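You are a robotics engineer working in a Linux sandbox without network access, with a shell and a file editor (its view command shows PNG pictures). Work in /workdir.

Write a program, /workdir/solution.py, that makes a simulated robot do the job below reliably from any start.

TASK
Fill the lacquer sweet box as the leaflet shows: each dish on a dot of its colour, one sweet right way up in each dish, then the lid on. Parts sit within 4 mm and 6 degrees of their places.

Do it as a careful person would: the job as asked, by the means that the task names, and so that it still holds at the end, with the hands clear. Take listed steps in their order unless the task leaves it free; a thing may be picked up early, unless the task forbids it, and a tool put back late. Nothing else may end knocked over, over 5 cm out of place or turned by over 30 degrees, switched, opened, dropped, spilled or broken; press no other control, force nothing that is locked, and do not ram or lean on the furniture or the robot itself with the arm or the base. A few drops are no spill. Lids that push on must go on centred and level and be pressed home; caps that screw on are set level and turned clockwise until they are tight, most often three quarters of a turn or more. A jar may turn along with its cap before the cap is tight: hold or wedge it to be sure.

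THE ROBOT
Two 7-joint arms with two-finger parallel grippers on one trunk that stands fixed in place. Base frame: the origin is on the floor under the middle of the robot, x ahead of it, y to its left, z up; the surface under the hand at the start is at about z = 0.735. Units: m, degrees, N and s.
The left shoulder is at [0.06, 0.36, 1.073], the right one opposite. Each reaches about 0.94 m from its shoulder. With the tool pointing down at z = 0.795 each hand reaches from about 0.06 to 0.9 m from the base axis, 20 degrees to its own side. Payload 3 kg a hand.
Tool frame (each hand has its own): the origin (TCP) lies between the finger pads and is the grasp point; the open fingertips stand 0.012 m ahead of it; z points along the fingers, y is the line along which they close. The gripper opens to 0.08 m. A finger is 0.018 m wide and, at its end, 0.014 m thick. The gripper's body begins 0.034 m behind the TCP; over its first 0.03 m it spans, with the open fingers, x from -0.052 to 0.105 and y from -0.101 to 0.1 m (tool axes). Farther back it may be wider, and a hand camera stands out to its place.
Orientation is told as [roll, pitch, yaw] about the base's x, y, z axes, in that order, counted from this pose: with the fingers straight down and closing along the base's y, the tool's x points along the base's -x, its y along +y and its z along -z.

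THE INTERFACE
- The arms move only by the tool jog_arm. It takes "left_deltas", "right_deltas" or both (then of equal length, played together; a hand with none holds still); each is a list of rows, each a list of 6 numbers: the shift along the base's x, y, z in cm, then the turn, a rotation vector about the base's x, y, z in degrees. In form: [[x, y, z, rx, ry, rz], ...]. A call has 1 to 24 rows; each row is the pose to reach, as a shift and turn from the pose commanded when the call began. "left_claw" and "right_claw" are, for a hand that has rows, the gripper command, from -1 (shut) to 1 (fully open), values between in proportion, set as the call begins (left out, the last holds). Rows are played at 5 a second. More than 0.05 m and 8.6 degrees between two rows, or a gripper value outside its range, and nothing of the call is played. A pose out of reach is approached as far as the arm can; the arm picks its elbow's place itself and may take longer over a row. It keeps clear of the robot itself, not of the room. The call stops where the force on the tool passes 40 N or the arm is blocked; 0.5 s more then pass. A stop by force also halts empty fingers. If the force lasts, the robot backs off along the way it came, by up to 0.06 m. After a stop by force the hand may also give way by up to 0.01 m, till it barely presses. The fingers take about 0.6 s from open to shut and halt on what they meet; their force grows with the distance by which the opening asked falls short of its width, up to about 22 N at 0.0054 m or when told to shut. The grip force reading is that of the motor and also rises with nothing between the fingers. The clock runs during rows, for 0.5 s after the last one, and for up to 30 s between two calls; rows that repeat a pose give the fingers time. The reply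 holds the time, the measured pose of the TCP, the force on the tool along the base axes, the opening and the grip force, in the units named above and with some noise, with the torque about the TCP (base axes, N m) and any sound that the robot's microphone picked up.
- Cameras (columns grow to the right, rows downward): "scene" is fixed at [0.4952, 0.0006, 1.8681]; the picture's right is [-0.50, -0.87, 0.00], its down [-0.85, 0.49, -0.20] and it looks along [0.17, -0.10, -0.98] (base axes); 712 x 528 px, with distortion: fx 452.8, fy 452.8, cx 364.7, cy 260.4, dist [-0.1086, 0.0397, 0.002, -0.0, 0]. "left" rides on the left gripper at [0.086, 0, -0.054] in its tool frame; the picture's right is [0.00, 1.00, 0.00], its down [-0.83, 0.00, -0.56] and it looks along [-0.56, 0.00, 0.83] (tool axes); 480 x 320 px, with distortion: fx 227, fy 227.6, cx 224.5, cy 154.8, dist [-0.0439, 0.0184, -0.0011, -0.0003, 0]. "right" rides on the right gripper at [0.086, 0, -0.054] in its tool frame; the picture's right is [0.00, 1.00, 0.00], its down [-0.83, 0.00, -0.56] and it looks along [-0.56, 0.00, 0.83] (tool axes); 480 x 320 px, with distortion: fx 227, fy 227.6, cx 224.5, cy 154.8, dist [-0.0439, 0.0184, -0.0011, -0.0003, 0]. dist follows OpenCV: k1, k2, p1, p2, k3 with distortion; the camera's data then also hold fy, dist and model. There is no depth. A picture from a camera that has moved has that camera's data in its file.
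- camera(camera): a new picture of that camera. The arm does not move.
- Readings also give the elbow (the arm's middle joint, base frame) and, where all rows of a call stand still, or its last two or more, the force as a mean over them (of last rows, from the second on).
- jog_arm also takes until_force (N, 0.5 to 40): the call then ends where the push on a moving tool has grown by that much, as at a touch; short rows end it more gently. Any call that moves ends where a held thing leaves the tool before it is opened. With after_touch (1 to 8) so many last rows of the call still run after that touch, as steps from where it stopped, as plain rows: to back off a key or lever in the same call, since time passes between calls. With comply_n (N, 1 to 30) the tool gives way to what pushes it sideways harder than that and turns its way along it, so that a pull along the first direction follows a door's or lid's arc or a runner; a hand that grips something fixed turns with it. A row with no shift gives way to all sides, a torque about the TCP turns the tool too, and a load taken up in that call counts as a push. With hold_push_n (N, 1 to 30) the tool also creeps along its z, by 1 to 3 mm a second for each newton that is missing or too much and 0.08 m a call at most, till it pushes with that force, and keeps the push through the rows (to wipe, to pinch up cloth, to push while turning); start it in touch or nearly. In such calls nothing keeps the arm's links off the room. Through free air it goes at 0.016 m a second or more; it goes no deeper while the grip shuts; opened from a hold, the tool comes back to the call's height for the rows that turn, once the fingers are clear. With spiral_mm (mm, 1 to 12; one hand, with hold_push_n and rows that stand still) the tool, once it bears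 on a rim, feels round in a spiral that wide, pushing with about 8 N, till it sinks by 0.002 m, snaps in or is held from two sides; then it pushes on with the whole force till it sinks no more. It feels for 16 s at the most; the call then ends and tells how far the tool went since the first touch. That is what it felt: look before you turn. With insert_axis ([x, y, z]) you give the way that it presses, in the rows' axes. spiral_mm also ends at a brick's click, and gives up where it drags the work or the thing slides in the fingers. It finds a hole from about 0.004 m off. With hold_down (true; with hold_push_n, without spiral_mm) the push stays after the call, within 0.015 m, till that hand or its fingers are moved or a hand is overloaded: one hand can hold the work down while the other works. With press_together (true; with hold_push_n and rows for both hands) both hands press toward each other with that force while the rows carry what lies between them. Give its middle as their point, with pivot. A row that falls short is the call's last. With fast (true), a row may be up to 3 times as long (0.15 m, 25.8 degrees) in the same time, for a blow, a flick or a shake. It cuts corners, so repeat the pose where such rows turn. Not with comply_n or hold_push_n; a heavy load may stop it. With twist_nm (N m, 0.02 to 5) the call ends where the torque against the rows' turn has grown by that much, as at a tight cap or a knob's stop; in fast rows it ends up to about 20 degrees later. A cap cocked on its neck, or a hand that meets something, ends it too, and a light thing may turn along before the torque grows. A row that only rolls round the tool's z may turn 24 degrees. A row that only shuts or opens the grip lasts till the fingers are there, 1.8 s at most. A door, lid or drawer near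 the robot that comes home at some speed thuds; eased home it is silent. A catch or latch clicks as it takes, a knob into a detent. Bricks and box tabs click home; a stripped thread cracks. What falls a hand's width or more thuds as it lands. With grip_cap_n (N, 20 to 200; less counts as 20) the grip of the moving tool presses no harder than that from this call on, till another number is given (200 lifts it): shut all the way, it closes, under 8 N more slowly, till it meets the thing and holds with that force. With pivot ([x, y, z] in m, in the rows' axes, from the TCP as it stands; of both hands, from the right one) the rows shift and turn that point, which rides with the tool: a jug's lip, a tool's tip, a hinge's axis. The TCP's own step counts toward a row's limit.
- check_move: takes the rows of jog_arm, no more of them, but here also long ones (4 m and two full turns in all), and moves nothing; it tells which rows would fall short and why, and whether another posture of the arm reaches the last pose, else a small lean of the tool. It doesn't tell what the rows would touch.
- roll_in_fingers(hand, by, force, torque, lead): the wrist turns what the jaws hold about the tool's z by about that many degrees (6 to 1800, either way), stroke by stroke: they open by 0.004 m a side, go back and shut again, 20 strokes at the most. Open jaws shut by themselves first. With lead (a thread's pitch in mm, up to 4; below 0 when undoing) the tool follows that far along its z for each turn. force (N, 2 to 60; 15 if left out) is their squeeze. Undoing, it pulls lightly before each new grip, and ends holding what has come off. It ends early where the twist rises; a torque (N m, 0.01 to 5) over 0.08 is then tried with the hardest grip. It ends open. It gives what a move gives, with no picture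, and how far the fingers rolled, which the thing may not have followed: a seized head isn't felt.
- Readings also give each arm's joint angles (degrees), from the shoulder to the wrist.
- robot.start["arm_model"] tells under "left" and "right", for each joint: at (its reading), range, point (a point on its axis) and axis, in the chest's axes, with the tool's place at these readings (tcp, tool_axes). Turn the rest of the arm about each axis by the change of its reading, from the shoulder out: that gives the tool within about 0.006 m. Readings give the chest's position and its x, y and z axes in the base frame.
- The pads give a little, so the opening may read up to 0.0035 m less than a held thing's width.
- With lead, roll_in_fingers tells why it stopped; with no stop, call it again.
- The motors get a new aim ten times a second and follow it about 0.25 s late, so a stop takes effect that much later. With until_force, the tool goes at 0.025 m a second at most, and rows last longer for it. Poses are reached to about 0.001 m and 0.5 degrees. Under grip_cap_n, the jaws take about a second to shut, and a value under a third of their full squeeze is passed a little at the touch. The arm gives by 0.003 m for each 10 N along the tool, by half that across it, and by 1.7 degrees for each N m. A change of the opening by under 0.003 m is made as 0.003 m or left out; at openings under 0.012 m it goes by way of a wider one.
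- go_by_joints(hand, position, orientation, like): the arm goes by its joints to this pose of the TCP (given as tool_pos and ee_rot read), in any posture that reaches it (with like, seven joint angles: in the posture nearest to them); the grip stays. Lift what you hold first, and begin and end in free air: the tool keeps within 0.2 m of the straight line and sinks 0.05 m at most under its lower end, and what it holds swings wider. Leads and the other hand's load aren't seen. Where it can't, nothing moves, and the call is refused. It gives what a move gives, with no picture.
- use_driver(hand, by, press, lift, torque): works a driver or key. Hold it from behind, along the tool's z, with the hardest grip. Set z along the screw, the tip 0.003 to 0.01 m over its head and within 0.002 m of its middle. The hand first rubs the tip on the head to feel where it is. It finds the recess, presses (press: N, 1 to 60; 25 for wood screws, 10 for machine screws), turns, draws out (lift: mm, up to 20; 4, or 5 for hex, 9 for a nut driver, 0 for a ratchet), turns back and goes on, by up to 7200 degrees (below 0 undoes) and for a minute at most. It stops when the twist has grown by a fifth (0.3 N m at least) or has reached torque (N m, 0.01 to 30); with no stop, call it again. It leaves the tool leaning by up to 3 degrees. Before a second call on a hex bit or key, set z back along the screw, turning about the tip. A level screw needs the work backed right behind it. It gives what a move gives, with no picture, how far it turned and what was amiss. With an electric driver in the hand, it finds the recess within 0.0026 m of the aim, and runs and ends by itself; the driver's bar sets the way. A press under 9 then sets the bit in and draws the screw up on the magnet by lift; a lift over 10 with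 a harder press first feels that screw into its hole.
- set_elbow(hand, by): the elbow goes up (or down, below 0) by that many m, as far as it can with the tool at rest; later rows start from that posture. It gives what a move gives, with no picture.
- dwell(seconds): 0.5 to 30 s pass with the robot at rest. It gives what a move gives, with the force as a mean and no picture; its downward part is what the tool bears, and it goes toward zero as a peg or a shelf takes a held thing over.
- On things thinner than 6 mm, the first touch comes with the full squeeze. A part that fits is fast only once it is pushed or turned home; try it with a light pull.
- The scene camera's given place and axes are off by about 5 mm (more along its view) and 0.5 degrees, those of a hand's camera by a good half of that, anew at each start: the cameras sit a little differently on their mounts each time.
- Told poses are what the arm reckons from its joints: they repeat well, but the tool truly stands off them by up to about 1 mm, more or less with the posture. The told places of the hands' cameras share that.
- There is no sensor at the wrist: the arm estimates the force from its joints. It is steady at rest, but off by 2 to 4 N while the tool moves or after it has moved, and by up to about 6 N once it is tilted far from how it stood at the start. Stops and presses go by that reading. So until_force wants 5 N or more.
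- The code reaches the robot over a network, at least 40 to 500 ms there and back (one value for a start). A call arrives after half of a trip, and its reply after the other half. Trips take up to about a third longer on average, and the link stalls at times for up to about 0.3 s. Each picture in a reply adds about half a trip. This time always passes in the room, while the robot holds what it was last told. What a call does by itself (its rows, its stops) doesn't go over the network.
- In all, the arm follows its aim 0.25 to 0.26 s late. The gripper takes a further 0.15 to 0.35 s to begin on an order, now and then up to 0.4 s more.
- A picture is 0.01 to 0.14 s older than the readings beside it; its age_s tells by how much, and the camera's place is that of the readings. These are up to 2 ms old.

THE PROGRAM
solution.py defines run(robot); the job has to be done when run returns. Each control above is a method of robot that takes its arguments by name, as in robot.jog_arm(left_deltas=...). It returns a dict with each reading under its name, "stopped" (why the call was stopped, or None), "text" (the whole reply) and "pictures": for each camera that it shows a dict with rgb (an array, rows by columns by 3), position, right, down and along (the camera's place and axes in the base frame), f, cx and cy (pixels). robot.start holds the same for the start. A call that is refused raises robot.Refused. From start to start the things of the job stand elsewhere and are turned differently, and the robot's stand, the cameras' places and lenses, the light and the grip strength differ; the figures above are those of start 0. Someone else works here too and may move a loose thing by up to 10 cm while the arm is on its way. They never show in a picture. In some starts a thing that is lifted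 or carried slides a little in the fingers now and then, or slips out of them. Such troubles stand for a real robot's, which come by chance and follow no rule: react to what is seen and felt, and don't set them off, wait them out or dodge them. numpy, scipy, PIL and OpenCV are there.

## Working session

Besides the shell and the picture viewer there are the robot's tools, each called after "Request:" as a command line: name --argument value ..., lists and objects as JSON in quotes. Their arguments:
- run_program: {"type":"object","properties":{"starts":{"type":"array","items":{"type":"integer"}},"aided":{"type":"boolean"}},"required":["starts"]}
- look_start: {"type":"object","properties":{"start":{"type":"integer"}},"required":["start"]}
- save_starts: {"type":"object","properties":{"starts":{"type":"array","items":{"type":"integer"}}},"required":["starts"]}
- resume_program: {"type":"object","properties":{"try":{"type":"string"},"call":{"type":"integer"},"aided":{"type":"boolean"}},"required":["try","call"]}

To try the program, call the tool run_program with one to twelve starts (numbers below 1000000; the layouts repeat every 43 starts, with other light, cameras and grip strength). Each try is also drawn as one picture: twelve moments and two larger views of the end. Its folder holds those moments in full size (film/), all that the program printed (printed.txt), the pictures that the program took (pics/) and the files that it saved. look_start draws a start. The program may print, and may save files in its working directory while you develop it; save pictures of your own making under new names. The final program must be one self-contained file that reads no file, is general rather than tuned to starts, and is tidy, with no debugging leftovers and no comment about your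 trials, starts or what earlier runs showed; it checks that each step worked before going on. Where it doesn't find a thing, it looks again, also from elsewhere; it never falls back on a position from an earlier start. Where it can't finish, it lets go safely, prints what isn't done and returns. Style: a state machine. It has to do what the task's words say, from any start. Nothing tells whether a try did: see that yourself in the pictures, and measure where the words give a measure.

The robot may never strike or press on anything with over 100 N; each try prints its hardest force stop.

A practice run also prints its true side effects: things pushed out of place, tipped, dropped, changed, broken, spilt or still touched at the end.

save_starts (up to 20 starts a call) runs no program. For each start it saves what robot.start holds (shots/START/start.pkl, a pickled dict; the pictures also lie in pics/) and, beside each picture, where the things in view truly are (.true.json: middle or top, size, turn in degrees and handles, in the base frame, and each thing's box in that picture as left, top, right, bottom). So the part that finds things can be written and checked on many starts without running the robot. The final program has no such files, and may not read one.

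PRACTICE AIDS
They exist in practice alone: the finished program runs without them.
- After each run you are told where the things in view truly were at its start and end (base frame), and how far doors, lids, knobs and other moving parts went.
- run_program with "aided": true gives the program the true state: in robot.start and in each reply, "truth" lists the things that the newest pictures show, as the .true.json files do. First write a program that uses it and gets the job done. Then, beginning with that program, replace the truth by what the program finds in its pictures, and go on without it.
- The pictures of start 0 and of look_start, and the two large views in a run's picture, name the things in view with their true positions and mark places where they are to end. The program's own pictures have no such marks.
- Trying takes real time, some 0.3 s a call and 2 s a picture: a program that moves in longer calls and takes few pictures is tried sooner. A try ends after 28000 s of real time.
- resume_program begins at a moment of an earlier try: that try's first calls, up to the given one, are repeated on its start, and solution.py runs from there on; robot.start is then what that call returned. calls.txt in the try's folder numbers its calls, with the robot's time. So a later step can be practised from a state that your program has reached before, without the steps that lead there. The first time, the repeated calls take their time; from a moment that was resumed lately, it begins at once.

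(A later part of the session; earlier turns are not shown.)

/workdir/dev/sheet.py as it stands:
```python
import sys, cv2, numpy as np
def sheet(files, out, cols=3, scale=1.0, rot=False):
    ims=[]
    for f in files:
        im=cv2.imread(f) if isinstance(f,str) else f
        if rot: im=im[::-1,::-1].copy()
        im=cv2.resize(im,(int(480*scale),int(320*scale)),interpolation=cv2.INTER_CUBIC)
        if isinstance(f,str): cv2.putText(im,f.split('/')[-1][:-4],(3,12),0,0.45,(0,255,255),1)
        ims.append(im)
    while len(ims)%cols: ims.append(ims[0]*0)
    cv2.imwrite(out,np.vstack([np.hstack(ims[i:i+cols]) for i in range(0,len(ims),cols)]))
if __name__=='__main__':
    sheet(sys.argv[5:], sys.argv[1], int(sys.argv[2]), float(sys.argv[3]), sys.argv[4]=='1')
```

```bash
cd /workdir; head -c 29000 src/p4.py
```

```text
# ---------------------------------------------------------------- the job

# The leaflet's order: the dishes by colour, then the sweets, then the lid.
STEPS = ([(colour, [k for k, dot in enumerate(DOTS) if dot[0] == colour]) for colour in DISHES]
         + [(FILLING[colour], [k for k, dot in enumerate(DOTS) if dot[0] == colour])
            for colour in ("pink", "green", "yellow")]
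         + [("lid", [0])])
LID_TOP_Z = 0.798
RIB_HEIGHT = 0.007
TOLERANCE = 0.004
TOUCH = 6.5             # newtons that end a guarded move
FAINT_GRIP = 0.45       # newtons that empty fingers at rest don't read
MOST_SETBACKS = 30


class Job:
    """The state machine. Each state is a method that returns the next state."""

    def __init__(self, robot):
        self.robot = robot
        readings = dict(robot.start)
        self.right, self.left = Arm(robot, "right", readings), Arm(robot, "left", readings)
        self.box = self.board = self.carry = None
        self.held = None        # place and axes of the held part in the tool's frame
        self.loose = []         # the parts that are still to be put in
        self.done = set()       # (kind, slot) of the parts that are in place
        self.busy = None        # the arm that is over the board
        self.surveys = 0        # since the last step that worked
        self.tried = []         # poses of the tool at which something went wrong since then
        self.setbacks = 0

    def run(self):
        state = self.locate_box
        while state:
            try:
                state = state()
            except self.robot.Refused as refusal:
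                state = self.setback(f"a move was refused: {refusal}", self.let_go)

    def setback(self, reason, state, *tried):
        self.setbacks += 1
        self.tried += tried
        print(f"setback: {reason}")
        return state if self.setbacks < MOST_SETBACKS or state == self.let_go else self.finish

    # ------------------------------------------------------------ what is known

    def goal(self, kind, slot):
        """The pose that a part is to have in the box."""
        if kind == "lid":
            return Thing(kind, at_height(self.box.top, LID_TOP_Z), self.box.axes)
        if kind in SWEETS:
            return standing(kind, self.box.to_base(DOTS[slot][1]), support=BOX_FLOOR_Z + DISH_FLOOR)
        return Thing(kind, self.box.to_base(SEATS[slot].top), self.box.axes @ SEATS[slot].axes)

    def open_steps(self):
        steps = [(kind, [k for k in slots if (kind, k) not in self.done]) for kind, slots in STEPS]
        return [(kind, slots) for kind, slots in steps if slots]

    def filled(self):
        """The slots that hold a dish."""
        return [slot for kind, slot in self.done if kind in DISHES]

    def room(self):
        seated = [self.goal(kind, slot) for kind, slot in self.done if kind in DISHES]
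        return Room(self.board, [self.box, *self.loose, *seated], self.tried)

    def use(self, arm):
        """Give one arm the room over the board."""
        other = self.left if arm is self.right else self.right
        if self.busy is not arm:
            other.park()
            self.busy = arm
        arm.lift_elbow()
        return arm

    def track_box(self, view):
        """Bring the box's pose up to date from a picture. False if it doesn't show there."""
        box = max((fit(self.box, [view], LEVEL, reaches, self.filled())
                   for reaches in ((8, 4, 2, 2), (24, 14, 8, 4, 2, 2))), key=lambda box: box.evidence)
        if box.match < 0.53 or box.evidence < 60:
            found = find_box(view, LEVEL if self.right.calibrated else LOOSE, self.filled(), self.box)
            if not found:
                return False
            box = found[0]
        self.box = box
        return True

    def overview(self, yaw=0.0):
        """A picture of the whole box."""
        arm = self.use(self.right)
        arm.travel(arm.within_reach(Pose(at_height(self.box.top, 0.93), yaw, -15)), 0.08)
        return arm.look()

    # ------------------------------------------------------------ looking

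    def locate_box(self):
        views = [] if self.box else [arm.view(self.robot.start["pictures"][arm.name]) for arm in (self.right, self.left)]
        lookouts = [(0.55, -0.2), (0.7, -0.1), (0.55, 0.1), (0.55, -0.5), (0.4, -0.2)]
        arm = self.use(self.right)
        while views or lookouts:
            if not views:
                arm.travel(Pose(at_height(lookouts.pop(0), 1.05), 0, -10), 0.08)
                views.append(arm.look())
            found = find_box(views.pop(0), LOOSE, self.filled(), self.box if self.done else None)
            if found:
                self.box = found[0]
                return self.survey if arm.calibrated else self.calibrate
        print("the box was not found")
        return self.finish

    def calibrate(self):
        """Find how the right camera sits on its mount, from pictures of the box all round."""
        arm, views = self.right, [self.overview()]
        if not self.track_box(views[0]):
            return self.setback("the box is not where it was", self.locate_box)
        box, mount = self.box, arm.mount
        for yaw, z in ((-70, 0.87), (0, 0.88), (85, 0.85), (160, 0.88)):
            arm.travel(arm.within_reach(Pose(at_height(box.top, z), yaw)))
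            views.append(arm.look())
            box, mount = fit(box, views, reaches=(16, 10, 6, 3), mount=mount)
        box, mount = fit(box, views, reaches=(3, 2, 2), mount=mount)
        if min(fit(box, [view], FIXED, (2,)).match for view in views) < 0.5:
            return self.setback("the pictures of the box don't agree", self.calibrate)
        self.box, arm.mount, arm.calibrated = box, mount, True
        return self.survey

    def survey(self):
        """Look over the board and list the parts that lie about; each repeat looks from other places."""
        arm, views = self.use(self.right), []
        shift = 0.05 * heading(120.0 * self.surveys) * (self.surveys > 0)
        self.surveys += 1
        front = [(-0.17, y, -20) for y in (0.36, 0.12, -0.15, -0.42)]
        for x, y, pitch in front + [(-0.04, -0.36, -12), (-0.04, -0.02, -12), (-0.04, 0.22, -12), (-0.04, 0.34, 6)]:
            point = at_height(self.box.top + shift + [x, y, 0], 0.97)
            arm.travel(arm.within_reach(Pose(point, 0, pitch)), 0.08)
            views.append(arm.look())
        if not self.track_box(views[5]) and not self.track_box(self.overview()):
            return self.setback("the box is not where it was", self.locate_box)
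        self.board = self.board or find_board(views, self.box.top)
        found = []
        for view in views:
            for thing in find_lid(view) + find_dishes(view) + find_sweets(view, self.board):
                steepness = unit(view.eye - thing.top)[2]
                size = 100 if thing.kind == "lid" else 1 if thing.kind in SWEETS else 5
                found.append(replace(thing, evidence=size * thing.evidence * steepness ** 2))
        self.loose = [thing for thing in confirmed(found, 0.0)
                      if self.box.outside(thing.middle) > 0.005 and self.board.outside(thing.middle) < 0.12
                      and self.board.to_own(thing.middle)[0] < BOARD_HALF[0] + 0.03]
        return self.choose

    def sight(self, arm, thing, views):
        """Find a loose part again in the newest picture, also if it was moved."""
        view = views[-1]
        if thing.kind in SWEETS:
            slack = ROUND if arm.calibrated else ROUND + [0, 0, 0.005, 0, 0, 0]
            same = fit_sweet(thing.kind, mark_of(thing), [view], self.board, slack)
            there = same.match > 0.4 and sweet_kind(same.middle, view) == thing.kind
        else:
            slack = LEVEL if arm.calibrated else UPRIGHT
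            same = fit(thing, [view], slack, (10, 6, 3, 2) if arm.calibrated else (20, 12, 6, 3, 2))
            there = same.shown > 0.25 and same.match > (0.35 if apart(same.top, thing.top) < 0.002 else 0.6)
        found = ([same] if there else find_sweets(view, self.board, slack) if thing.kind in SWEETS
                 else find_lid(view) if thing.kind == "lid" else find_dishes(view, [thing.kind], slack))
        others = [other for other in self.loose if other is not thing] + [self.box]
        found = [new for new in found if apart(new.top, thing.top) < 0.13
                 and all(other.outside(new.middle) > 0 for other in others)]
        seen = min(found, key=lambda new: apart(new.top, thing.top), default=None)
        if seen and seen.kind in SWEETS and len(views) > 1 and apart(seen.top, thing.top) < 0.012:
            return fit_sweet(seen.kind, mark_of(seen), views, self.board, slack)
        return seen

    def check_hand(self, view):
        """The held part as a picture shows it, or None if it doesn't show in the fingers."""
        kind = self.carry.thing.kind
        guess = Thing(kind, view.tcp + view.tool @ self.held[0], view.tool @ self.held[1])
        if kind in SWEETS:
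            if self.carry.arm.reading("finger_force") > FAINT_GRIP:
                return guess
            held = fit(guess, [view], HANGING, (12, 8, 4, 2, 2))
            return guess if held.match > 0.55 and apart(held.top, guess.top) < 0.004 else None
        held = fit(guess, [view], GRIPPED)
        for reaches in ((6, 4, 2, 2), (24, 16, 10, 6, 3, 2)):
            if held.match < 0.85:
                slid = fit(guess, [view], LOOSE, reaches)
                if slid.match > held.match + 0.15:
                    held = slid
                    self.held = ((held.top - view.tcp) @ view.tool, view.tool.T @ held.axes)
        return held if held.match > 0.35 else None

    def holding(self):
        """Whether the part is in the fingers. Where the grip on a sweet is too faint to tell, it is looked at."""
        arm, grip = self.carry.arm, self.carry.grip
        if self.carry.thing.kind in SWEETS:
            return arm.reading("finger_force") > FAINT_GRIP or self.check_hand(arm.look()) is not None
        return grip.holds[0] < arm.reading("opening") < grip.holds[1]

    def line_up(self):
        """Look at the held part and the box in one picture, and give the pose that puts it in.

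        None if the part has left its place in the fingers, or the box its place on the board.
        """
        carry, view, before = self.carry, self.right.look(), self.box
        held = self.check_hand(view) if carry.thing.kind in SWEETS or self.holding() else None
        if held is None or (held.kind != "lid" and not self.track_box(view.without([held]))):
            return None
        if held.kind in SWEETS and apart(self.box.top, before.top) < 0.003:
            self.box = before       # it has not moved, and the last picture showed more of it
        goal = self.goal(held.kind, carry.slot)
        return aim(self.right.pose, held, goal) if apart(goal.top, carry.goal.top) < 0.02 else None

    def see_placed(self, kind, slot, view):
        """Whether a picture shows a part in its place."""
        goal = self.goal(kind, slot)
        if kind == "lid":
            seen = fit(goal, [view], LOOSE, (8, 5, 3, 2))
            return (seen.match > 0.4 and seen.tilt < 2 and seen.top[2] < goal.top[2] + TOLERANCE
                    and apart(seen.top, goal.top) < TOLERANCE)
        if kind in DISHES:
            seen = fit(goal, [view], SEATED, (3, 2), depth=0.003)
            return seen.match > 0.5 and apart(seen.top, goal.top) < TOLERANCE
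        seen = fit(goal, [view], ROUND, (16, 8, 5, 3, 2))
        return seen.match > 0.4 and sweet_kind(seen.middle, view) == kind

    # ------------------------------------------------------------ deciding

    def plan_direct(self, thing, slots, room):
        if thing.kind in SWEETS and is_aslant(thing, self.board):
            return None
        grip = grips_for(thing, self.board)[0]
        return cheapest(plan_carry(self.right, room, thing, grip, self.goal(thing.kind, slot), slot) for slot in slots)

    def choose(self):
        """Plan the next step of the leaflet; bring a part nearer first where that is needed."""
        if not self.open_steps():
            return self.finish
        kind, slots = self.open_steps()[0]
        room = self.room()
        things = sorted((t for t in self.loose if t.kind == kind), key=lambda t: apart(t.top, self.box.top))
        arms = [self.right, self.left]
        self.carry = cheapest(self.plan_direct(thing, slots, room) for thing in things)
        for thing in things:
            rest = Room(self.board, [other for other in room.things if other is not thing], self.tried)
            self.carry = self.carry or plan_relay(arms, room, thing, lambda moved: self.plan_direct(moved, slots, rest))
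        for dish in things if kind in DISHES else ():
            self.carry = self.carry or plan_drag(arms, room, dish)
        if self.carry:
            return self.approach
        if self.surveys > 3:
            return self.finish
        return self.setback(f"no {kind} part {'can be taken' if things else 'is in sight'}", self.survey)

    # ------------------------------------------------------------ handling

    def approach(self):
        """Come down over the part, looking again on the way."""
        carry = self.carry
        arm, thing, planned, views = self.use(carry.arm), carry.thing, replace(carry.thing), []
        for height, go in ((0.085, arm.travel), (0.035, arm.move)):
            if not go(carry.pick.shifted(height * UP), carry.grip.approach):
                return self.setback("the hand met something on its way", self.survey)
            views.append(arm.look())
            seen = self.sight(arm, thing, views)
            if seen is None:
                return self.setback(f"the {thing.kind} part is not where it was", self.survey, carry.pick)
            changed = (seen.kind != planned.kind or apart(seen.top, planned.top) > 0.012
                       or abs(wrap(yaw_of(seen) - yaw_of(planned))) > 10
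                       or (len(views) > 1 and abs(seen.tilt - planned.tilt) > 15))
            if not arm.calibrated and not changed:
                seen.top[2] = thing.top[2]
            thing.kind, thing.top, thing.axes = seen.kind, seen.top, seen.axes
            if changed:
                return self.setback(f"the {thing.kind} part lies otherwise than thought", self.choose)
        return self.grasp

    def grasp(self):
        carry = self.carry
        arm, thing, grip, pick = carry.arm, carry.thing, carry.grip, carry.pick
        arm.move(pick.shifted(0.025 * UP), touch=TOUCH)
        arm.move(pick, step=0.004, touch=TOUCH)
        if arm.pose.point[2] > pick.point[2] + 0.003:
            arm.rise(TRAVEL_Z)
            return self.setback(f"the fingers met something at the {thing.kind} part", self.choose, pick)
        if grip is HOOK:
            return self.drag
        arm.grip(grip.closed)
        pose = arm.pose
        self.held = ((thing.top - at_height(pick.point, pose.point[2])) @ pick.axes, pick.axes.T @ thing.axes)
        self.loose.remove(thing)
        if not ((thing.kind in SWEETS or self.holding()) and arm.rise(TRAVEL_Z) and self.holding()):
            return self.setback(f"the {thing.kind} part is not in the fingers", self.let_go, pick)
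        if carry.slot is None:
            return self.set_down
        return self.drop_sweet if thing.kind in SWEETS else self.put_lid if thing.kind == "lid" else self.seat_dish

    def release(self):
        arm, grip = self.carry.arm, self.carry.grip
        arm.grip(min(grip.approach, RELEASE_OPENING))
        self.held = None
        arm.rise(TRAVEL_Z)

    def drag(self):
        """Draw the dish along the board; the next approach tells where it came to stand."""
        carry = self.carry
        way = unit(carry.place.point - carry.pick.point)
        carry.arm.move(carry.place.shifted(HOOK_PLAY * way), step=0.005, touch=TOUCH)
        carry.arm.move(carry.arm.pose.shifted(-HOOK_PLAY / 2 * way), step=0.005)
        carry.arm.rise(TRAVEL_Z)
        carry.thing.top = carry.goal.top
        return self.choose

    def set_down(self):
        """Put a part down on the board, to be taken afresh."""
        carry = self.carry
        if not (carry.arm.travel(carry.place.shifted(0.02 * UP)) and self.holding()):
            return self.setback(f"the {carry.thing.kind} part left the fingers", self.let_go)
        carry.arm.move(carry.place.shifted(0.001 * UP), step=0.003, touch=TOUCH)
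        self.release()
        self.loose.append(standing(carry.goal.kind, carry.goal.top, yaw_of(carry.goal)))
        return self.choose

    def seat_dish(self):
        """Lower the dish between the ribs by sight; where it rests on one, feel for the way in."""
        arm, seated = self.right, self.carry.place
        for attempt in range(5):
            seated = arm.travel(seated.shifted(0.053 * UP)) and self.line_up()
            if not seated:
                return self.setback("the dish and the box don't show together", self.let_go, self.carry.place)
            arm.move(seated.shifted(0.048 * UP))
            for height, step in ((0.016, 0.006), (0.009, 0.002), (0.001, 0.0013)):
                if not arm.move(seated.shifted(height * UP), step=step, touch=TOUCH):
                    break
            if abs(arm.pose.point[2] - seated.point[2] - RIB_HEIGHT) < RIB_HEIGHT / 2 and self.holding():
                arm.wiggle(0.0024, 0.0018)
                arm.move(arm.pose.at(seated.point[2] + 0.001), step=0.0013, touch=TOUCH)
            if arm.pose.point[2] - seated.point[2] < RIB_HEIGHT / 2:
                self.release()
                return self.inspect
        return self.setback("the dish does not go down", self.let_go, seated)

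    def drop_sweet(self):
        """Let the sweet down into its dish from just over the rim."""
        arm = self.right
        pose = arm.travel(self.carry.place.shifted(0.038 * UP)) and self.line_up()
        if not pose:
            return self.setback("the sweet and the box don't show together", self.let_go, self.carry.place)
        lowest = over_rim(pose)
        arm.move(pose.shifted(-0.005 * UP))
        for height, step in ((0.008, 0.006), (0.0, 0.003)):
            if not arm.move(lowest.shifted(height * UP), step=step, touch=TOUCH):
                break
        if arm.pose.point[2] > lowest.point[2] + 0.004:
            return self.setback("the sweet does not go down", self.let_go, pose)
        self.release()
        return self.inspect

    def put_lid(self):
        arm = self.right
        seated = arm.travel(self.carry.place.shifted(0.033 * UP)) and self.line_up()
        if not seated:
            return self.setback("the lid does not show in the hand", self.let_go)
        arm.move(seated.shifted(0.028 * UP))
        arm.move(seated.shifted(0.016 * UP), step=0.004, touch=TOUCH)
        arm.move(seated.shifted(-0.003 * UP), step=0.002, touch=10)
        if arm.pose.point[2] > seated.point[2] + 0.003:
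            return self.setback("the lid does not go down", self.let_go)
        self.release()
        return self.inspect

    def inspect(self):
        """Check from above that the new part is in its place, and that the others still are."""
        new = (self.carry.thing.kind, self.carry.slot)
        self.done.add(new)
        doubtful = {new} if new[0] == "lid" else set(self.done)
        for yaw in (0, 60, -60, 120):
            view = self.overview(yaw)
            if new[0] == "lid" or self.track_box(view):
                doubtful = {part for part in doubtful if not self.see_placed(*part, view)}
            if not doubtful:
                self.surveys, self.tried = 0, []
                return self.choose
        self.done -= doubtful
        return self.setback(f"not in place: {sorted(doubtful)}", self.survey)

    def let_go(self):
        """Empty the hand where the part was taken; if it seems empty, just high enough to clear the part."""
        if self.held is not None:
            arm, pick = self.carry.arm, self.carry.pick
            height = 0.001 if self.holding() else 0.03
            arm.travel(pick.shifted((height + 0.02) * UP))
            arm.move(pick.shifted(height * UP), step=0.003, touch=TOUCH)
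            self.release()
        return self.survey if self.setbacks < MOST_SETBACKS else self.finish

    def finish(self):
        for arm in (self.left, self.right):
            arm.park()
        for kind, slots in self.open_steps():
            print(f"not done: {len(slots)} x {kind}")
        return None


def run(robot):
    Job(robot).run()
```

```bash
cd /workdir; cat dev/shim.py; cat dev/rl.py; cat dev/ov.py; cat dev/pics.py; cat /tmp/ed1.py
```

```text
# ======== dev shim
import sys as _sys, pickle as _pickle, time as _time, traceback as _tb
_KIND={'pink fan dish':'pink','green fan dish':'green','yellow six-sided dish':'yellow','mooncake':'mooncake','white pastry':'pastry','dried persimmon':'persimmon','lacquer lid':'lid','lacquer sweet box':'box','sweet box board':'board'}
_S={'truth':None,'n':0,'short':[]}
def _desc(t):
    if t is None: return 'None'
    s=f'{t.kind} {np.round(t.top,4).tolist()} yaw {t.yaw:.1f} tilt {t.tilt:.1f} m {t.match:.2f} sh {t.shown:.2f}'
    T=_S['truth']
    if T:
        T=T['things'] if isinstance(T,dict) else T
        c=[q for q in T if _KIND.get(q['name'])==t.kind and 'centre' in q]
        if c:
            q=min(c,key=lambda q:apart(q['centre'],t.middle))
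            s+=f" | true {q['centre']} yaw {q.get('yaw')} tilt {q.get('tilt')} err {np.round(1000*(t.middle-np.array(q['centre'])),1).tolist()}"
    return s
def _hook():
    def state(name):
        f=getattr(Job,name)
        def g(self,*a,**k):
            t0=_time.process_time(); print(f'== {name} (call {_S["n"]})'); r=f(self,*a,**k)
            if name=='choose' and self.carry:
                c=self.carry; print(f'   plan {c.arm.name} {c.grip.name} {_desc(c.thing)} -> slot {c.slot} {np.round(c.goal.top,3).tolist()} pick {np.round(c.pick.angles,0).tolist()} place {np.round(c.place.angles,0).tolist()} cost {c.cost:.0f} cpu {_time.process_time()-t0:.1f}')
            if name=='survey':
                for t in self.loose: print('   loose',_desc(t))
                if self.board: print('   board',_desc(self.board))
            if name in('calibrate','locate_box') and self.box: print('   box',_desc(self.box),'mount',np.round(self.right.mount[0]*1000,1).tolist())
            return r
        setattr(Job,name,g)
    for n in [n for n,f in vars(Job).items() if callable(f) and n in _STATES]: state(n)
    def report(name):
        f=getattr(Job,name)
        def g(self,*a,**k):
            r=f(self,*a,**k)
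            if name=='track_box': print('   track_box',r,_desc(self.box))
            elif isinstance(r,Thing) or r is None: print('  ',name,_desc(r))
            else: print('  ',name,r)
            return r
        setattr(Job,name,g)
    for n in _REPORTS:
        if hasattr(Job,n): report(n)
    sb=Job.setback
    def setback(self,reason,*a,**k):
        _S['short'].append(f'{_S["n"]}:{reason}'); return sb(self,reason,*a,**k)
    Job.setback=setback
_STATES='drag locate_box calibrate survey choose approach grasp set_down seat_dish drop_sweet put_lid inspect let_go finish review nudge put_back audit'.split()
_REPORTS='sight check_hand track_box'.split()
_run=run
def run(robot):
    log=[]; real=_sys.stdout; _sys.stdout=open('out.txt','w'); _hook()
    def strip(r):
        e={k:v for k,v in r.items() if k!='pictures'}
        e['pictures']={n:{k:v for k,v in p.items() if k!='rgb'} for n,p in (r.get('pictures') or {}).items()}
        return e
    _S['truth']=robot.start.get('truth')
    class P:
        Refused=robot.Refused; start=robot.start
        def __getattr__(s,name):
            def f(**kw):
                _S['n']+=1
                try: r=getattr(robot,name)(**kw)
                except robot.Refused as e:
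                    log.append(dict(call=name,kw=kw,refused=str(e))); print(f'{_S["n"]} {name} REFUSED {e}'); raise
                log.append(dict(call=name,kw=kw,reply=strip(r)))
                if name=='camera':
                    _S['truth']=r.get('truth'); print(f'{_S["n"]} camera {kw["camera"]}')
                else:
                    h='left' if 'left_deltas' in kw or kw.get('hand')=='left' else 'right'
                    print(f'{_S["n"]} t={r.get("clock")} {h[0]} {r.get(h+"_tool_pos")} {r.get(h+"_ee_rot")} F{r.get(h+"_ft_force")} o={r.get(h+"_opening")} g={r.get(h+"_finger_force")}'+(f' STOP {r["stopped"][:90]}' if r.get('stopped') else '')+(' SOUND '+str(r.get('sound')) if r.get('sound') else ''))
                    _S['clock']=r.get('clock')
                return r
            return f
    err=''
    try: _run(P())
    except Exception: err=_tb.format_exc(); print(err)
    _sys.stdout.close(); _sys.stdout=real
    _pickle.dump(dict(start=strip(robot.start),log=log),open('log.pkl','wb'))
    print(f'calls {_S["n"]} clock {_S.get("clock")} cpu {_time.process_time():.0f}', '; '.join(_S['short'])[:600], [l.strip() for l in open('out.txt') if l.startswith('not done')], err[-400:])
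import sys,os; os.environ['OMP_NUM_THREADS']='1'; os.environ['OPENBLAS_NUM_THREADS']='1'
import pickle,glob,numpy as np,cv2
np.set_printoptions(suppress=True,linewidth=200,precision=2)
def loadrun(d):
    d=d if d.startswith('/') else glob.glob(f'/workdir/runs/{d}')[0]
    L=pickle.load(open(d+'/log.pkl','rb')); L['dir']=d
    fs=sorted((f for f in glob.glob(d+'/pics/*.png') if not os.path.basename(f).startswith('000_')),key=lambda f:int(os.path.basename(f).split('_')[0]))
    ns=[i+1 for i,e in enumerate(L['log']) if e['call']=='camera']; L['files']=dict(zip(ns[::-1],fs[::-1])); return L
def rgb(L,n,cam): return cv2.imread(L['files'][n] if n else f"{L['dir']}/pics/000_{cam}.png")[...,::-1].copy()
def src(): return ''.join(open(f).read() for f in sorted(glob.glob('/workdir/src/p[1-9].py')))
class Stop(Exception): pass
class Replay:
    class Refused(Exception): pass
    def __init__(s,L,upto=10**9):
        s.L=L; s.n=0; s.upto=upto; s.start=s.fill(L['start'],0)
    def fill(s,r,n):
        r=dict(r); r['pictures']={c:dict(p,rgb=rgb(s.L,n,c)) for c,p in r['pictures'].items()}; return r
    def __getattr__(s,name):
        def f(**kw):
            if s.n>=min(s.upto,len(s.L['log'])): raise Stop()
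            e=s.L['log'][s.n]; s.n+=1
            if e['call']!=name: raise Stop(f'mismatch at {s.n}: {name} vs {e["call"]}')
            if 'refused' in e: raise s.Refused(e['refused'])
            return s.fill(e['reply'],s.n)
        return f
from rl import *
exec(src())
from sheet import sheet
def replay(d,upto,hook=None):
    L=loadrun(d); r=Replay(L,upto); j=Job(r)
    if hook: hook(j,r)
    try: j.run()
    except Stop as e: print('stop',e)
    return j,r,L
def state_at(L,n):
    s=dict(L['start'])
    for e in L['log'][:n]:
        if e['call']!='camera' and 'reply' in e: s.update(e['reply'])
    return s
def view_at(L,n,mount,cam='right'):
    s=state_at(L,n); p=dict(L['log'][n-1]['reply']['pictures'][cam],rgb=rgb(L,n,cam))
    return View(p,np.array(s[cam+'_tool_pos']),Rotation.from_euler('xyz',s[cam+'_ee_rot'],degrees=True).as_matrix()@DOWNWARD,s[cam+'_opening'],mount)
def draw(L,n,view,things,cam='right',k=2,filled=(),reach=2):
    im=cv2.resize(rgb(L,n,cam)[...,::-1],None,fx=k,fy=k,interpolation=cv2.INTER_CUBIC)
    m=cv2.resize(view.clear,None,fx=k,fy=k)<0.5; im[m]=im[m]*0.6+[40,0,0]
    for t in things:
        rows=outline(t.kind,t.to_own(view.eye),filled)
        e,nn,found,clear=view.find_edges(t.to_base(rows[:,:3]),rows[:,3:6]@t.axes.T,rows[:,6:9]@t.axes.T,rows[:,9:],reach)
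        P=view.project(t.to_base(rows[:,:3])); miss=np.abs(((P-e)*nn).sum(1))
        for p,f,c,ms in zip(P,found,clear,miss):
            col=(128,128,128) if not c else (0,0,255) if not f else (0,255,0) if ms<1 else (0,165,255)
            cv2.circle(im,tuple(((p+0.5)*k-0.5).round().astype(int).tolist()),1,col,-1)
    cv2.putText(im,str(n),(3,15),0,0.6,(0,255,255),1)
    return im
def _desc(t): return ''
from rl import *
from sheet import sheet
# usage: pics.py cols scale run:n,n,n ...
ims=[]
for a in sys.argv[3:]:
    d,ns=a.split(':'); L=loadrun(d)
    for n in ns.split(','):
        im=cv2.imread(L['files'][int(n)]); cv2.putText(im,f"{d.split('start')[1]}:{n}",(3,14),0,0.55,(0,255,255),1); ims.append(im)
sheet(ims,'/tmp/a.png',int(sys.argv[1]),float(sys.argv[2]))
def sub(f,a,b,n=1):
    p='/workdir/src/'+f; s=open(p).read()
    assert s.count(a)>=1,(f,a); 
    if n: assert s.count(a)==n,(f,a,s.count(a))
    open(p,'w').write(s.replace(a,b))
```

```bash
cd /workdir; ls runs | tail -50; ls runs/028_start3 | head -20; grep -n "setback\|state" runs/028_start3/out.txt | tail -60 | cut -c1-200; cat dev/endcheck.py; ls shots | wc -l
```

```text
022_start4
022_start42
022_start5
022_start6
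023_start128
023_start171
023_start214
023_start257
023_start42
023_start85
024_start3
025_start128
025_start171
025_start214
025_start257
025_start300
025_start343
025_start42
025_start85
026_start10
026_start12
026_start13
026_start14
026_start15
026_start18
026_start19
026_start27
026_start3
026_start31
026_start36
026_start40
027_start27
028_start20
028_start21
028_start22
028_start23
028_start24
028_start26
028_start27
028_start28
028_start29
028_start3
028_start30
028_start32
029_start42
030_start23
030_start66
031_start23
032_start23
033_start23
calls.txt
film
film.png
log.pkl
out.txt
pics
printed.txt
solution.py
455:setback: the mooncake part is not in the fingers
505:setback: the mooncake part is not in the fingers
547:setback: the persimmon part lies otherwise than thought
549:setback: no mooncake part is in sight
586:setback: the persimmon part lies otherwise than thought
588:setback: no mooncake part is in sight
625:setback: the persimmon part lies otherwise than thought
from rl import *
KIND={'pink fan dish':'pink','green fan dish':'green','yellow six-sided dish':'yellow','mooncake':'mooncake','white pastry':'pastry','dried persimmon':'persimmon','lacquer lid':'lid','lacquer sweet box':'box'}
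for d in sorted(sum((glob.glob('/workdir/runs/'+a) for a in sys.argv[1:]),[])):
    L=loadrun(d); best=None
    for i,e in enumerate(L['log']):
        T=e.get('reply',{}).get('truth') if e['call']=='camera' else None
        if not T: continue
        b=[t for t in T if t['name']=='lacquer sweet box']
        if not b: continue
        b=b[0]; I=[t for t in T if t['name'] in KIND and KIND[t['name']] not in('box','lid') and np.hypot(*(np.array(t['centre'][:2])-b['centre'][:2]))<0.09 and t['centre'][2]<0.776]
        if best is None or len(I)>=len(best[2]): best=(i+1,b,I)
    if not best: continue
    n,b,I=best; out=[]
    for t in I:
        v=(np.array(t['centre'][:2])-b['centre'][:2])*1000; a=np.degrees(np.arctan2(v[1],v[0]))-(b['yaw']+90); k=round(a/60); r=np.hypot(*v); q=np.radians(a-60*k)
        out.append(f"{KIND[t['name']][:3]}({r*np.cos(q):.0f},{r*np.sin(q):.0f}"+(f",t{t['tilt']}" if t['tilt'] else '')+')')
    print(os.path.basename(d),n,len(I),' '.join(sorted(out)))
45
```

```bash
cd /workdir; sed -n 425,660p runs/028_start3/out.txt | grep -v " t=" | cut -c1-220
```

```text
273 camera right
   check_hand mooncake [0.8321, -0.1895, 0.8317] yaw 45.2 tilt 0.1 m 0.00 sh 0.00 | true [0.832, -0.19, 0.82] yaw 44.0 tilt 0 err [0.1, 0.5, -0.3]
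   track_box True box [0.7982, -0.1305, 0.793] yaw -0.3 tilt 0.0 m 0.74 sh 0.52 | true [0.798, -0.13, 0.77] yaw -90.0 tilt 0 err [0.2, -0.5, 0.0]
== inspect (call 278)
280 camera right
   track_box True box [0.7982, -0.1307, 0.793] yaw -0.2 tilt 0.0 m 0.86 sh 0.90 | true [0.798, -0.13, 0.77] yaw -90.0 tilt 0 err [0.2, -0.7, 0.0]
== choose (call 280)
   plan right around mooncake [0.6308, -0.3413, 0.771] yaw 0.0 tilt 0.0 m 0.96 sh 1.00 | true [0.631, -0.34, 0.759] yaw -1.0 tilt 0 err [-0.2, -1.3, 0.0] -> slot 2 [0.832, -0.072, 0.78] pick [45.0, 10.0, 0.0] place [45.0
== approach (call 280)
282 camera right
   sight mooncake [0.6309, -0.3402, 0.771] yaw 0.0 tilt 0.0 m 0.92 sh 1.00 | true [0.631, -0.34, 0.759] yaw -1.0 tilt 0 err [-0.1, -0.2, 0.0]
284 camera right
   sight mooncake [0.6308, -0.3402, 0.771] yaw 0.0 tilt 0.0 m 0.96 sh 1.00 | true [0.631, -0.34, 0.759] yaw -1.0 tilt 0 err [-0.2, -0.2, -0.0]
== grasp (call 284)
290 camera right
   check_hand None
setback: the mooncake part is not in the fingers
== let_go (call 290)
291 camera right
   check_hand None
== survey (call 295)
297 camera right
299 camera right
301 camera right
303 camera right
305 camera right
307 camera right
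309 camera right
311 camera right
   track_box True box [0.7984, -0.1305, 0.793] yaw -0.2 tilt 0.0 m 0.84 sh 0.98
   loose lid [0.7925, -0.4346, 0.763] yaw -0.3 tilt 0.0 m 0.67 sh 0.95 | true [0.792, -0.435, 0.768] yaw -90.0 tilt 0 err [0.5, 0.4, -13.0]
   loose pastry [0.5546, -0.5996, 0.76] yaw 0.0 tilt 0.0 m 0.85 sh 1.00 | true [0.555, -0.6, 0.747] yaw 128.0 tilt 0 err [-0.4, 0.4, 0.5]
   loose pastry [0.649, -0.2046, 0.772] yaw 0.0 tilt 0.0 m 0.89 sh 0.91 | true [0.649, -0.205, 0.759] yaw -51.0 tilt 0 err [0.0, 0.4, 0.5]
   loose pastry [0.6214, -0.3972, 0.772] yaw 0.0 tilt 0.0 m 0.89 sh 1.00 | true [0.622, -0.397, 0.759] yaw -90.0 tilt 0 err [-0.6, -0.2, 0.5]
   loose persimmon [0.5484, -0.311, 0.762] yaw 0.0 tilt 25.7 m 0.96 sh 1.00 | true [0.553, -0.311, 0.751] yaw -56.0 tilt 25 err [-0.0, -0.0, 1.5]
   loose mooncake [0.6329, -0.3434, 0.771] yaw 0.0 tilt 0.0 m 0.88 sh 1.00 | true [0.633, -0.343, 0.759] yaw -3.0 tilt 0 err [-0.1, -0.4, 0.0]
   board board [0.7392, -0.1308, 0.747] yaw -0.0 tilt 0.0 m 0.64 sh 0.38
== choose (call 311)
   plan right around mooncake [0.6329, -0.3434, 0.771] yaw 0.0 tilt 0.0 m 0.88 sh 1.00 | true [0.633, -0.343, 0.759] yaw -3.0 tilt 0 err [-0.1, -0.4, 0.0] -> slot 2 [0.833, -0.072, 0.78] pick [90.0, 10.0, 0.0] place [45.
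== approach (call 311)
313 camera right
   sight mooncake [0.6329, -0.3422, 0.771] yaw 0.0 tilt 0.0 m 0.92 sh 1.00 | true [0.633, -0.343, 0.759] yaw -3.0 tilt 0 err [-0.1, 0.8, 0.0]
315 camera right
   sight mooncake [0.6328, -0.3424, 0.771] yaw 0.0 tilt 0.0 m 0.91 sh 1.00 | true [0.633, -0.343, 0.759] yaw -3.0 tilt 0 err [-0.2, 0.6, -0.0]
== grasp (call 315)
321 camera right
   check_hand None
setback: the mooncake part is not in the fingers
== let_go (call 321)
322 camera right
   check_hand None
== survey (call 326)
328 camera right
330 camera right
332 camera right
334 camera right
336 camera right
338 camera right
340 camera right
342 camera right
   track_box True box [0.7976, -0.1309, 0.793] yaw -0.2 tilt 0.0 m 0.88 sh 0.93
   loose lid [0.7914, -0.4355, 0.763] yaw -0.2 tilt 0.0 m 0.69 sh 1.00 | true [0.792, -0.435, 0.768] yaw -90.0 tilt 0 err [-0.6, -0.5, -13.0]
   loose pastry [0.5544, -0.5997, 0.76] yaw 0.0 tilt 0.0 m 0.86 sh 1.00 | true [0.555, -0.6, 0.747] yaw 128.0 tilt 0 err [-0.6, 0.3, 0.5]
   loose pastry [0.6494, -0.2056, 0.772] yaw 0.0 tilt 0.0 m 0.86 sh 1.00 | true [0.649, -0.205, 0.759] yaw -51.0 tilt 0 err [0.4, -0.6, 0.5]
   loose pastry [0.6219, -0.397, 0.772] yaw 0.0 tilt 0.0 m 0.88 sh 0.90 | true [0.622, -0.397, 0.759] yaw -90.0 tilt 0 err [-0.1, -0.0, 0.5]
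   loose persimmon [0.5484, -0.3107, 0.762] yaw 0.0 tilt 24.8 m 0.96 sh 1.00 | true [0.553, -0.311, 0.751] yaw -56.0 tilt 25 err [-0.2, 0.3, 1.5]
   loose mooncake [0.6411, -0.3428, 0.771] yaw 0.0 tilt 0.0 m 0.88 sh 1.00 | true [0.641, -0.343, 0.759] yaw -8.0 tilt 0 err [0.1, 0.2, 0.0]
   board board [0.7392, -0.1308, 0.747] yaw -0.0 tilt 0.0 m 0.64 sh 0.38
== choose (call 342)
   plan right around mooncake [0.6411, -0.3428, 0.771] yaw 0.0 tilt 0.0 m 0.88 sh 1.00 | true [0.641, -0.343, 0.759] yaw -8.0 tilt 0 err [0.1, 0.2, 0.0] -> slot 2 [0.832, -0.072, 0.78] pick [-75.0, 10.0, 0.0] place [45.0
== approach (call 342)
344 camera right
   sight mooncake [0.641, -0.3439, 0.771] yaw 0.0 tilt 0.0 m 0.81 sh 1.00 | true [0.641, -0.343, 0.759] yaw -8.0 tilt 0 err [0.0, -0.9, 0.0]
346 camera right
   sight persimmon [0.6408, -0.3427, 0.768] yaw 0.0 tilt 0.0 m 0.46 sh 1.00 | true [0.553, -0.311, 0.751] yaw -56.0 tilt 25 err [87.8, -31.7, 6.5]
setback: the persimmon part lies otherwise than thought
== choose (call 346)
setback: no mooncake part is in sight
== survey (call 346)
350 camera right
352 camera right
354 camera right
356 camera right
358 camera right
360 camera right
362 camera right
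364 camera right
   track_box True box [0.7982, -0.1312, 0.793] yaw -0.1 tilt 0.0 m 0.85 sh 0.88
   loose lid [0.7919, -0.4358, 0.763] yaw -0.2 tilt 0.0 m 0.63 sh 0.85 | true [0.792, -0.435, 0.768] yaw -90.0 tilt 0 err [-0.1, -0.8, -13.0]
   loose pastry [0.6493, -0.2055, 0.772] yaw 0.0 tilt 0.0 m 0.99 sh 1.00 | true [0.649, -0.205, 0.759] yaw -51.0 tilt 0 err [0.3, -0.5, 0.5]
   loose pastry [0.5546, -0.6004, 0.76] yaw 0.0 tilt 0.0 m 0.88 sh 1.00 | true [0.555, -0.6, 0.747] yaw 128.0 tilt 0 err [-0.4, -0.4, 0.5]
   loose pastry [0.6216, -0.3974, 0.772] yaw 0.0 tilt 0.0 m 0.89 sh 1.00 | true [0.622, -0.397, 0.759] yaw -90.0 tilt 0 err [-0.4, -0.4, 0.5]
   loose persimmon [0.5486, -0.3114, 0.7621] yaw 0.0 tilt 23.8 m 0.94 sh 1.00 | true [0.553, -0.311, 0.751] yaw -56.0 tilt 25 err [-0.2, -0.4, 1.5]
   loose mooncake [0.6413, -0.3437, 0.771] yaw 0.0 tilt 0.0 m 0.94 sh 1.00 | true [0.641, -0.343, 0.759] yaw -8.0 tilt 0 err [0.3, -0.7, -0.0]
   board board [0.7392, -0.1308, 0.747] yaw -0.0 tilt 0.0 m 0.64 sh 0.38
== choose (call 364)
   plan right around mooncake [0.6413, -0.3437, 0.771] yaw 0.0 tilt 0.0 m 0.94 sh 1.00 | true [0.641, -0.343, 0.759] yaw -8.0 tilt 0 err [0.3, -0.7, -0.0] -> slot 2 [0.832, -0.072, 0.78] pick [-75.0, 10.0, 0.0] place [45
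== approach (call 364)
366 camera right
   sight mooncake [0.641, -0.3436, 0.771] yaw 0.0 tilt 0.0 m 0.81 sh 1.00 | true [0.641, -0.343, 0.759] yaw -8.0 tilt 0 err [0.0, -0.6, 0.0]
368 camera right
   sight persimmon [0.6407, -0.3427, 0.768] yaw 0.0 tilt 0.0 m 0.43 sh 1.00 | true [0.553, -0.311, 0.751] yaw -56.0 tilt 25 err [87.7, -31.7, 6.5]
setback: the persimmon part lies otherwise than thought
== choose (call 368)
setback: no mooncake part is in sight
== survey (call 368)
372 camera right
374 camera right
376 camera right
378 camera right
380 camera right
382 camera right
384 camera right
386 camera right
   track_box True box [0.7975, -0.1305, 0.793] yaw -0.1 tilt 0.0 m 0.87 sh 0.99
   loose lid [0.7923, -0.435, 0.763] yaw -0.2 tilt 0.0 m 0.71 sh 1.00 | true [0.792, -0.435, 0.768] yaw -90.0 tilt 0 err [0.3, 0.0, -13.0]
   loose pastry [0.6495, -0.2054, 0.772] yaw 0.0 tilt 0.0 m 0.95 sh 1.00 | true [0.649, -0.205, 0.759] yaw -51.0 tilt 0 err [0.5, -0.4, 0.5]
   loose pastry [0.555, -0.5994, 0.76] yaw 0.0 tilt 0.0 m 0.90 sh 1.00 | true [0.555, -0.6, 0.747] yaw 128.0 tilt 0 err [0.0, 0.6, 0.5]
   loose pastry [0.6216, -0.3969, 0.772] yaw 0.0 tilt 0.0 m 0.89 sh 1.00 | true [0.622, -0.397, 0.759] yaw -90.0 tilt 0 err [-0.4, 0.1, 0.5]
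   loose mooncake [0.6405, -0.3438, 0.771] yaw 0.0 tilt 0.0 m 0.98 sh 1.00 | true [0.641, -0.343, 0.759] yaw -8.0 tilt 0 err [-0.5, -0.8, 0.0]
   loose persimmon [0.5489, -0.3108, 0.7619] yaw 0.0 tilt 26.3 m 0.88 sh 1.00 | true [0.553, -0.311, 0.751] yaw -56.0 tilt 25 err [0.6, 0.2, 1.5]
   board board [0.7392, -0.1308, 0.747] yaw -0.0 tilt 0.0 m 0.64 sh 0.38
== choose (call 386)
   plan right around mooncake [0.6405, -0.3438, 0.771] yaw 0.0 tilt 0.0 m 0.98 sh 1.00 | true [0.641, -0.343, 0.759] yaw -8.0 tilt 0 err [-0.5, -0.8, 0.0] -> slot 2 [0.832, -0.072, 0.78] pick [-75.0, 10.0, 0.0] place [45
== approach (call 386)
388 camera right
   sight mooncake [0.6408, -0.3437, 0.771] yaw 0.0 tilt 0.0 m 0.73 sh 1.00 | true [0.641, -0.343, 0.759] yaw -8.0 tilt 0 err [-0.2, -0.7, 0.0]
390 camera right
   sight persimmon [0.6407, -0.3425, 0.768] yaw 0.0 tilt 0.0 m 0.46 sh 1.00 | true [0.553, -0.311, 0.751] yaw -56.0 tilt 25 err [87.7, -31.5, 6.5]
setback: the persimmon part lies otherwise than thought
== choose (call 390)
== finish (call 390)
not done: 1 x mooncake
not done: 3 x pastry
not done: 1 x persimmon
not done: 1 x lid
```

```bash
cd /workdir/dev; python pics.py 2 1.6 028_start3:344,346,284,315; sed -n 436,460p ../runs/028_start3/out.txt | cut -c1-200;  sed -n 490,508p ../runs/028_start3/out.txt | cut -c1-200
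```

```text
280 camera right
   track_box True box [0.7982, -0.1307, 0.793] yaw -0.2 tilt 0.0 m 0.86 sh 0.90 | true [0.798, -0.13, 0.77] yaw -90.0 tilt 0 err [0.2, -0.7, 0.0]
== choose (call 280)
   plan right around mooncake [0.6308, -0.3413, 0.771] yaw 0.0 tilt 0.0 m 0.96 sh 1.00 | true [0.631, -0.34, 0.759] yaw -1.0 tilt 0 err [-0.2, -1.3, 0.0] -> slot 2 [0.832, -0.072, 0.78] pick [45.0, 10
== approach (call 280)
281 t=558.8 r [0.6306, -0.3416, 0.8569] [0.1, -10.3, 44.9] F[-1.8, 0.4, -2.2] o=0.0616 g=0.0
282 camera right
   sight mooncake [0.6309, -0.3402, 0.771] yaw 0.0 tilt 0.0 m 0.92 sh 1.00 | true [0.631, -0.34, 0.759] yaw -1.0 tilt 0 err [-0.1, -0.2, 0.0]
283 t=560.6 r [0.6312, -0.3395, 0.8055] [0.0, -9.8, 44.9] F[-0.9, 0.0, -1.4] o=0.0616 g=0.0
284 camera right
   sight mooncake [0.6308, -0.3402, 0.771] yaw 0.0 tilt 0.0 m 0.96 sh 1.00 | true [0.631, -0.34, 0.759] yaw -1.0 tilt 0 err [-0.2, -0.2, -0.0]
== grasp (call 284)
285 t=562.4 r [0.6305, -0.3405, 0.7957] [0.0, -9.8, 44.9] F[-0.2, 0.9, 0.8] o=0.0616 g=0.1
286 t=564.7 r [0.6314, -0.34, 0.7713] [0.1, -10.1, 45.4] F[0.3, 1.1, 0.9] o=0.0616 g=0.0
287 t=566.6 r [0.6313, -0.34, 0.7712] [0.1, -10.1, 45.4] F[0.3, 1.1, 0.9] o=0.0408 g=9.0
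288 t=568.1 r [0.6311, -0.3401, 0.8384] [0.0, -10.2, 45.3] F[-0.7, 1.1, -3.2] o=0.0388 g=0.0 STOP stopped in row 5 (right hand): the held thing left the tool; the commanded pose is now the
289 t=569.2 r [0.631, -0.3403, 0.8379] [0.0, -10.2, 45.3] F[-1.2, 1.0, -2.0] o=0.0388 g=0.0
290 camera right
   check_hand None
setback: the mooncake part is not in the fingers
== let_go (call 290)
291 camera right
   check_hand None
292 t=571.1 r [0.6312, -0.3398, 0.8211] [0.0, -10.2, 45.3] F[0.8, -0.7, -1.1] o=0.0388 g=0.2
293 t=573.5 r [0.6309, -0.3401, 0.8008] [0.0, -9.8, 45.0] F[-0.8, 0.7, 0.0] o=0.0388 g=0.1
== approach (call 311)
312 t=615.1 r [0.6336, -0.3433, 0.8561] [0.3, -9.9, 89.9] F[-0.5, 0.8, -1.8] o=0.0616 g=0.1
313 camera right
   sight mooncake [0.6329, -0.3422, 0.771] yaw 0.0 tilt 0.0 m 0.92 sh 1.00 | true [0.633, -0.343, 0.759] yaw -3.0 tilt 0 err [-0.1, 0.8, 0.0]
314 t=616.9 r [0.6322, -0.3424, 0.8061] [-0.4, -9.9, 89.9] F[0.7, 1.2, -0.4] o=0.0616 g=0.1
315 camera right
   sight mooncake [0.6328, -0.3424, 0.771] yaw 0.0 tilt 0.0 m 0.91 sh 1.00 | true [0.633, -0.343, 0.759] yaw -3.0 tilt 0 err [-0.2, 0.6, -0.0]
== grasp (call 315)
316 t=618.6 r [0.6333, -0.3428, 0.796] [0.0, -10.2, 90.4] F[0.6, 0.2, 1.4] o=0.0616 g=0.1
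317 t=621.0 r [0.6323, -0.3422, 0.7713] [0.0, -10.2, 89.9] F[-0.9, 1.4, -0.5] o=0.0616 g=0.1
318 t=623.0 r [0.6327, -0.3419, 0.7714] [0.2, -9.9, 89.8] F[-1.6, 0.7, -0.3] o=0.0408 g=8.7
319 t=624.7 r [0.6323, -0.3417, 0.8381] [0.2, -9.9, 89.8] F[-1.9, 1.9, -1.5] o=0.0388 g=0.0 STOP stopped in row 5 (right hand): the held thing left the tool; the commanded pose is now the
320 t=625.8 r [0.6323, -0.3417, 0.8381] [0.2, -9.9, 89.8] F[-1.9, 2.0, -1.6] o=0.0388 g=0.1
321 camera right
   check_hand None
setback: the mooncake part is not in the fingers
== let_go (call 321)
322 camera right
   check_hand None
```

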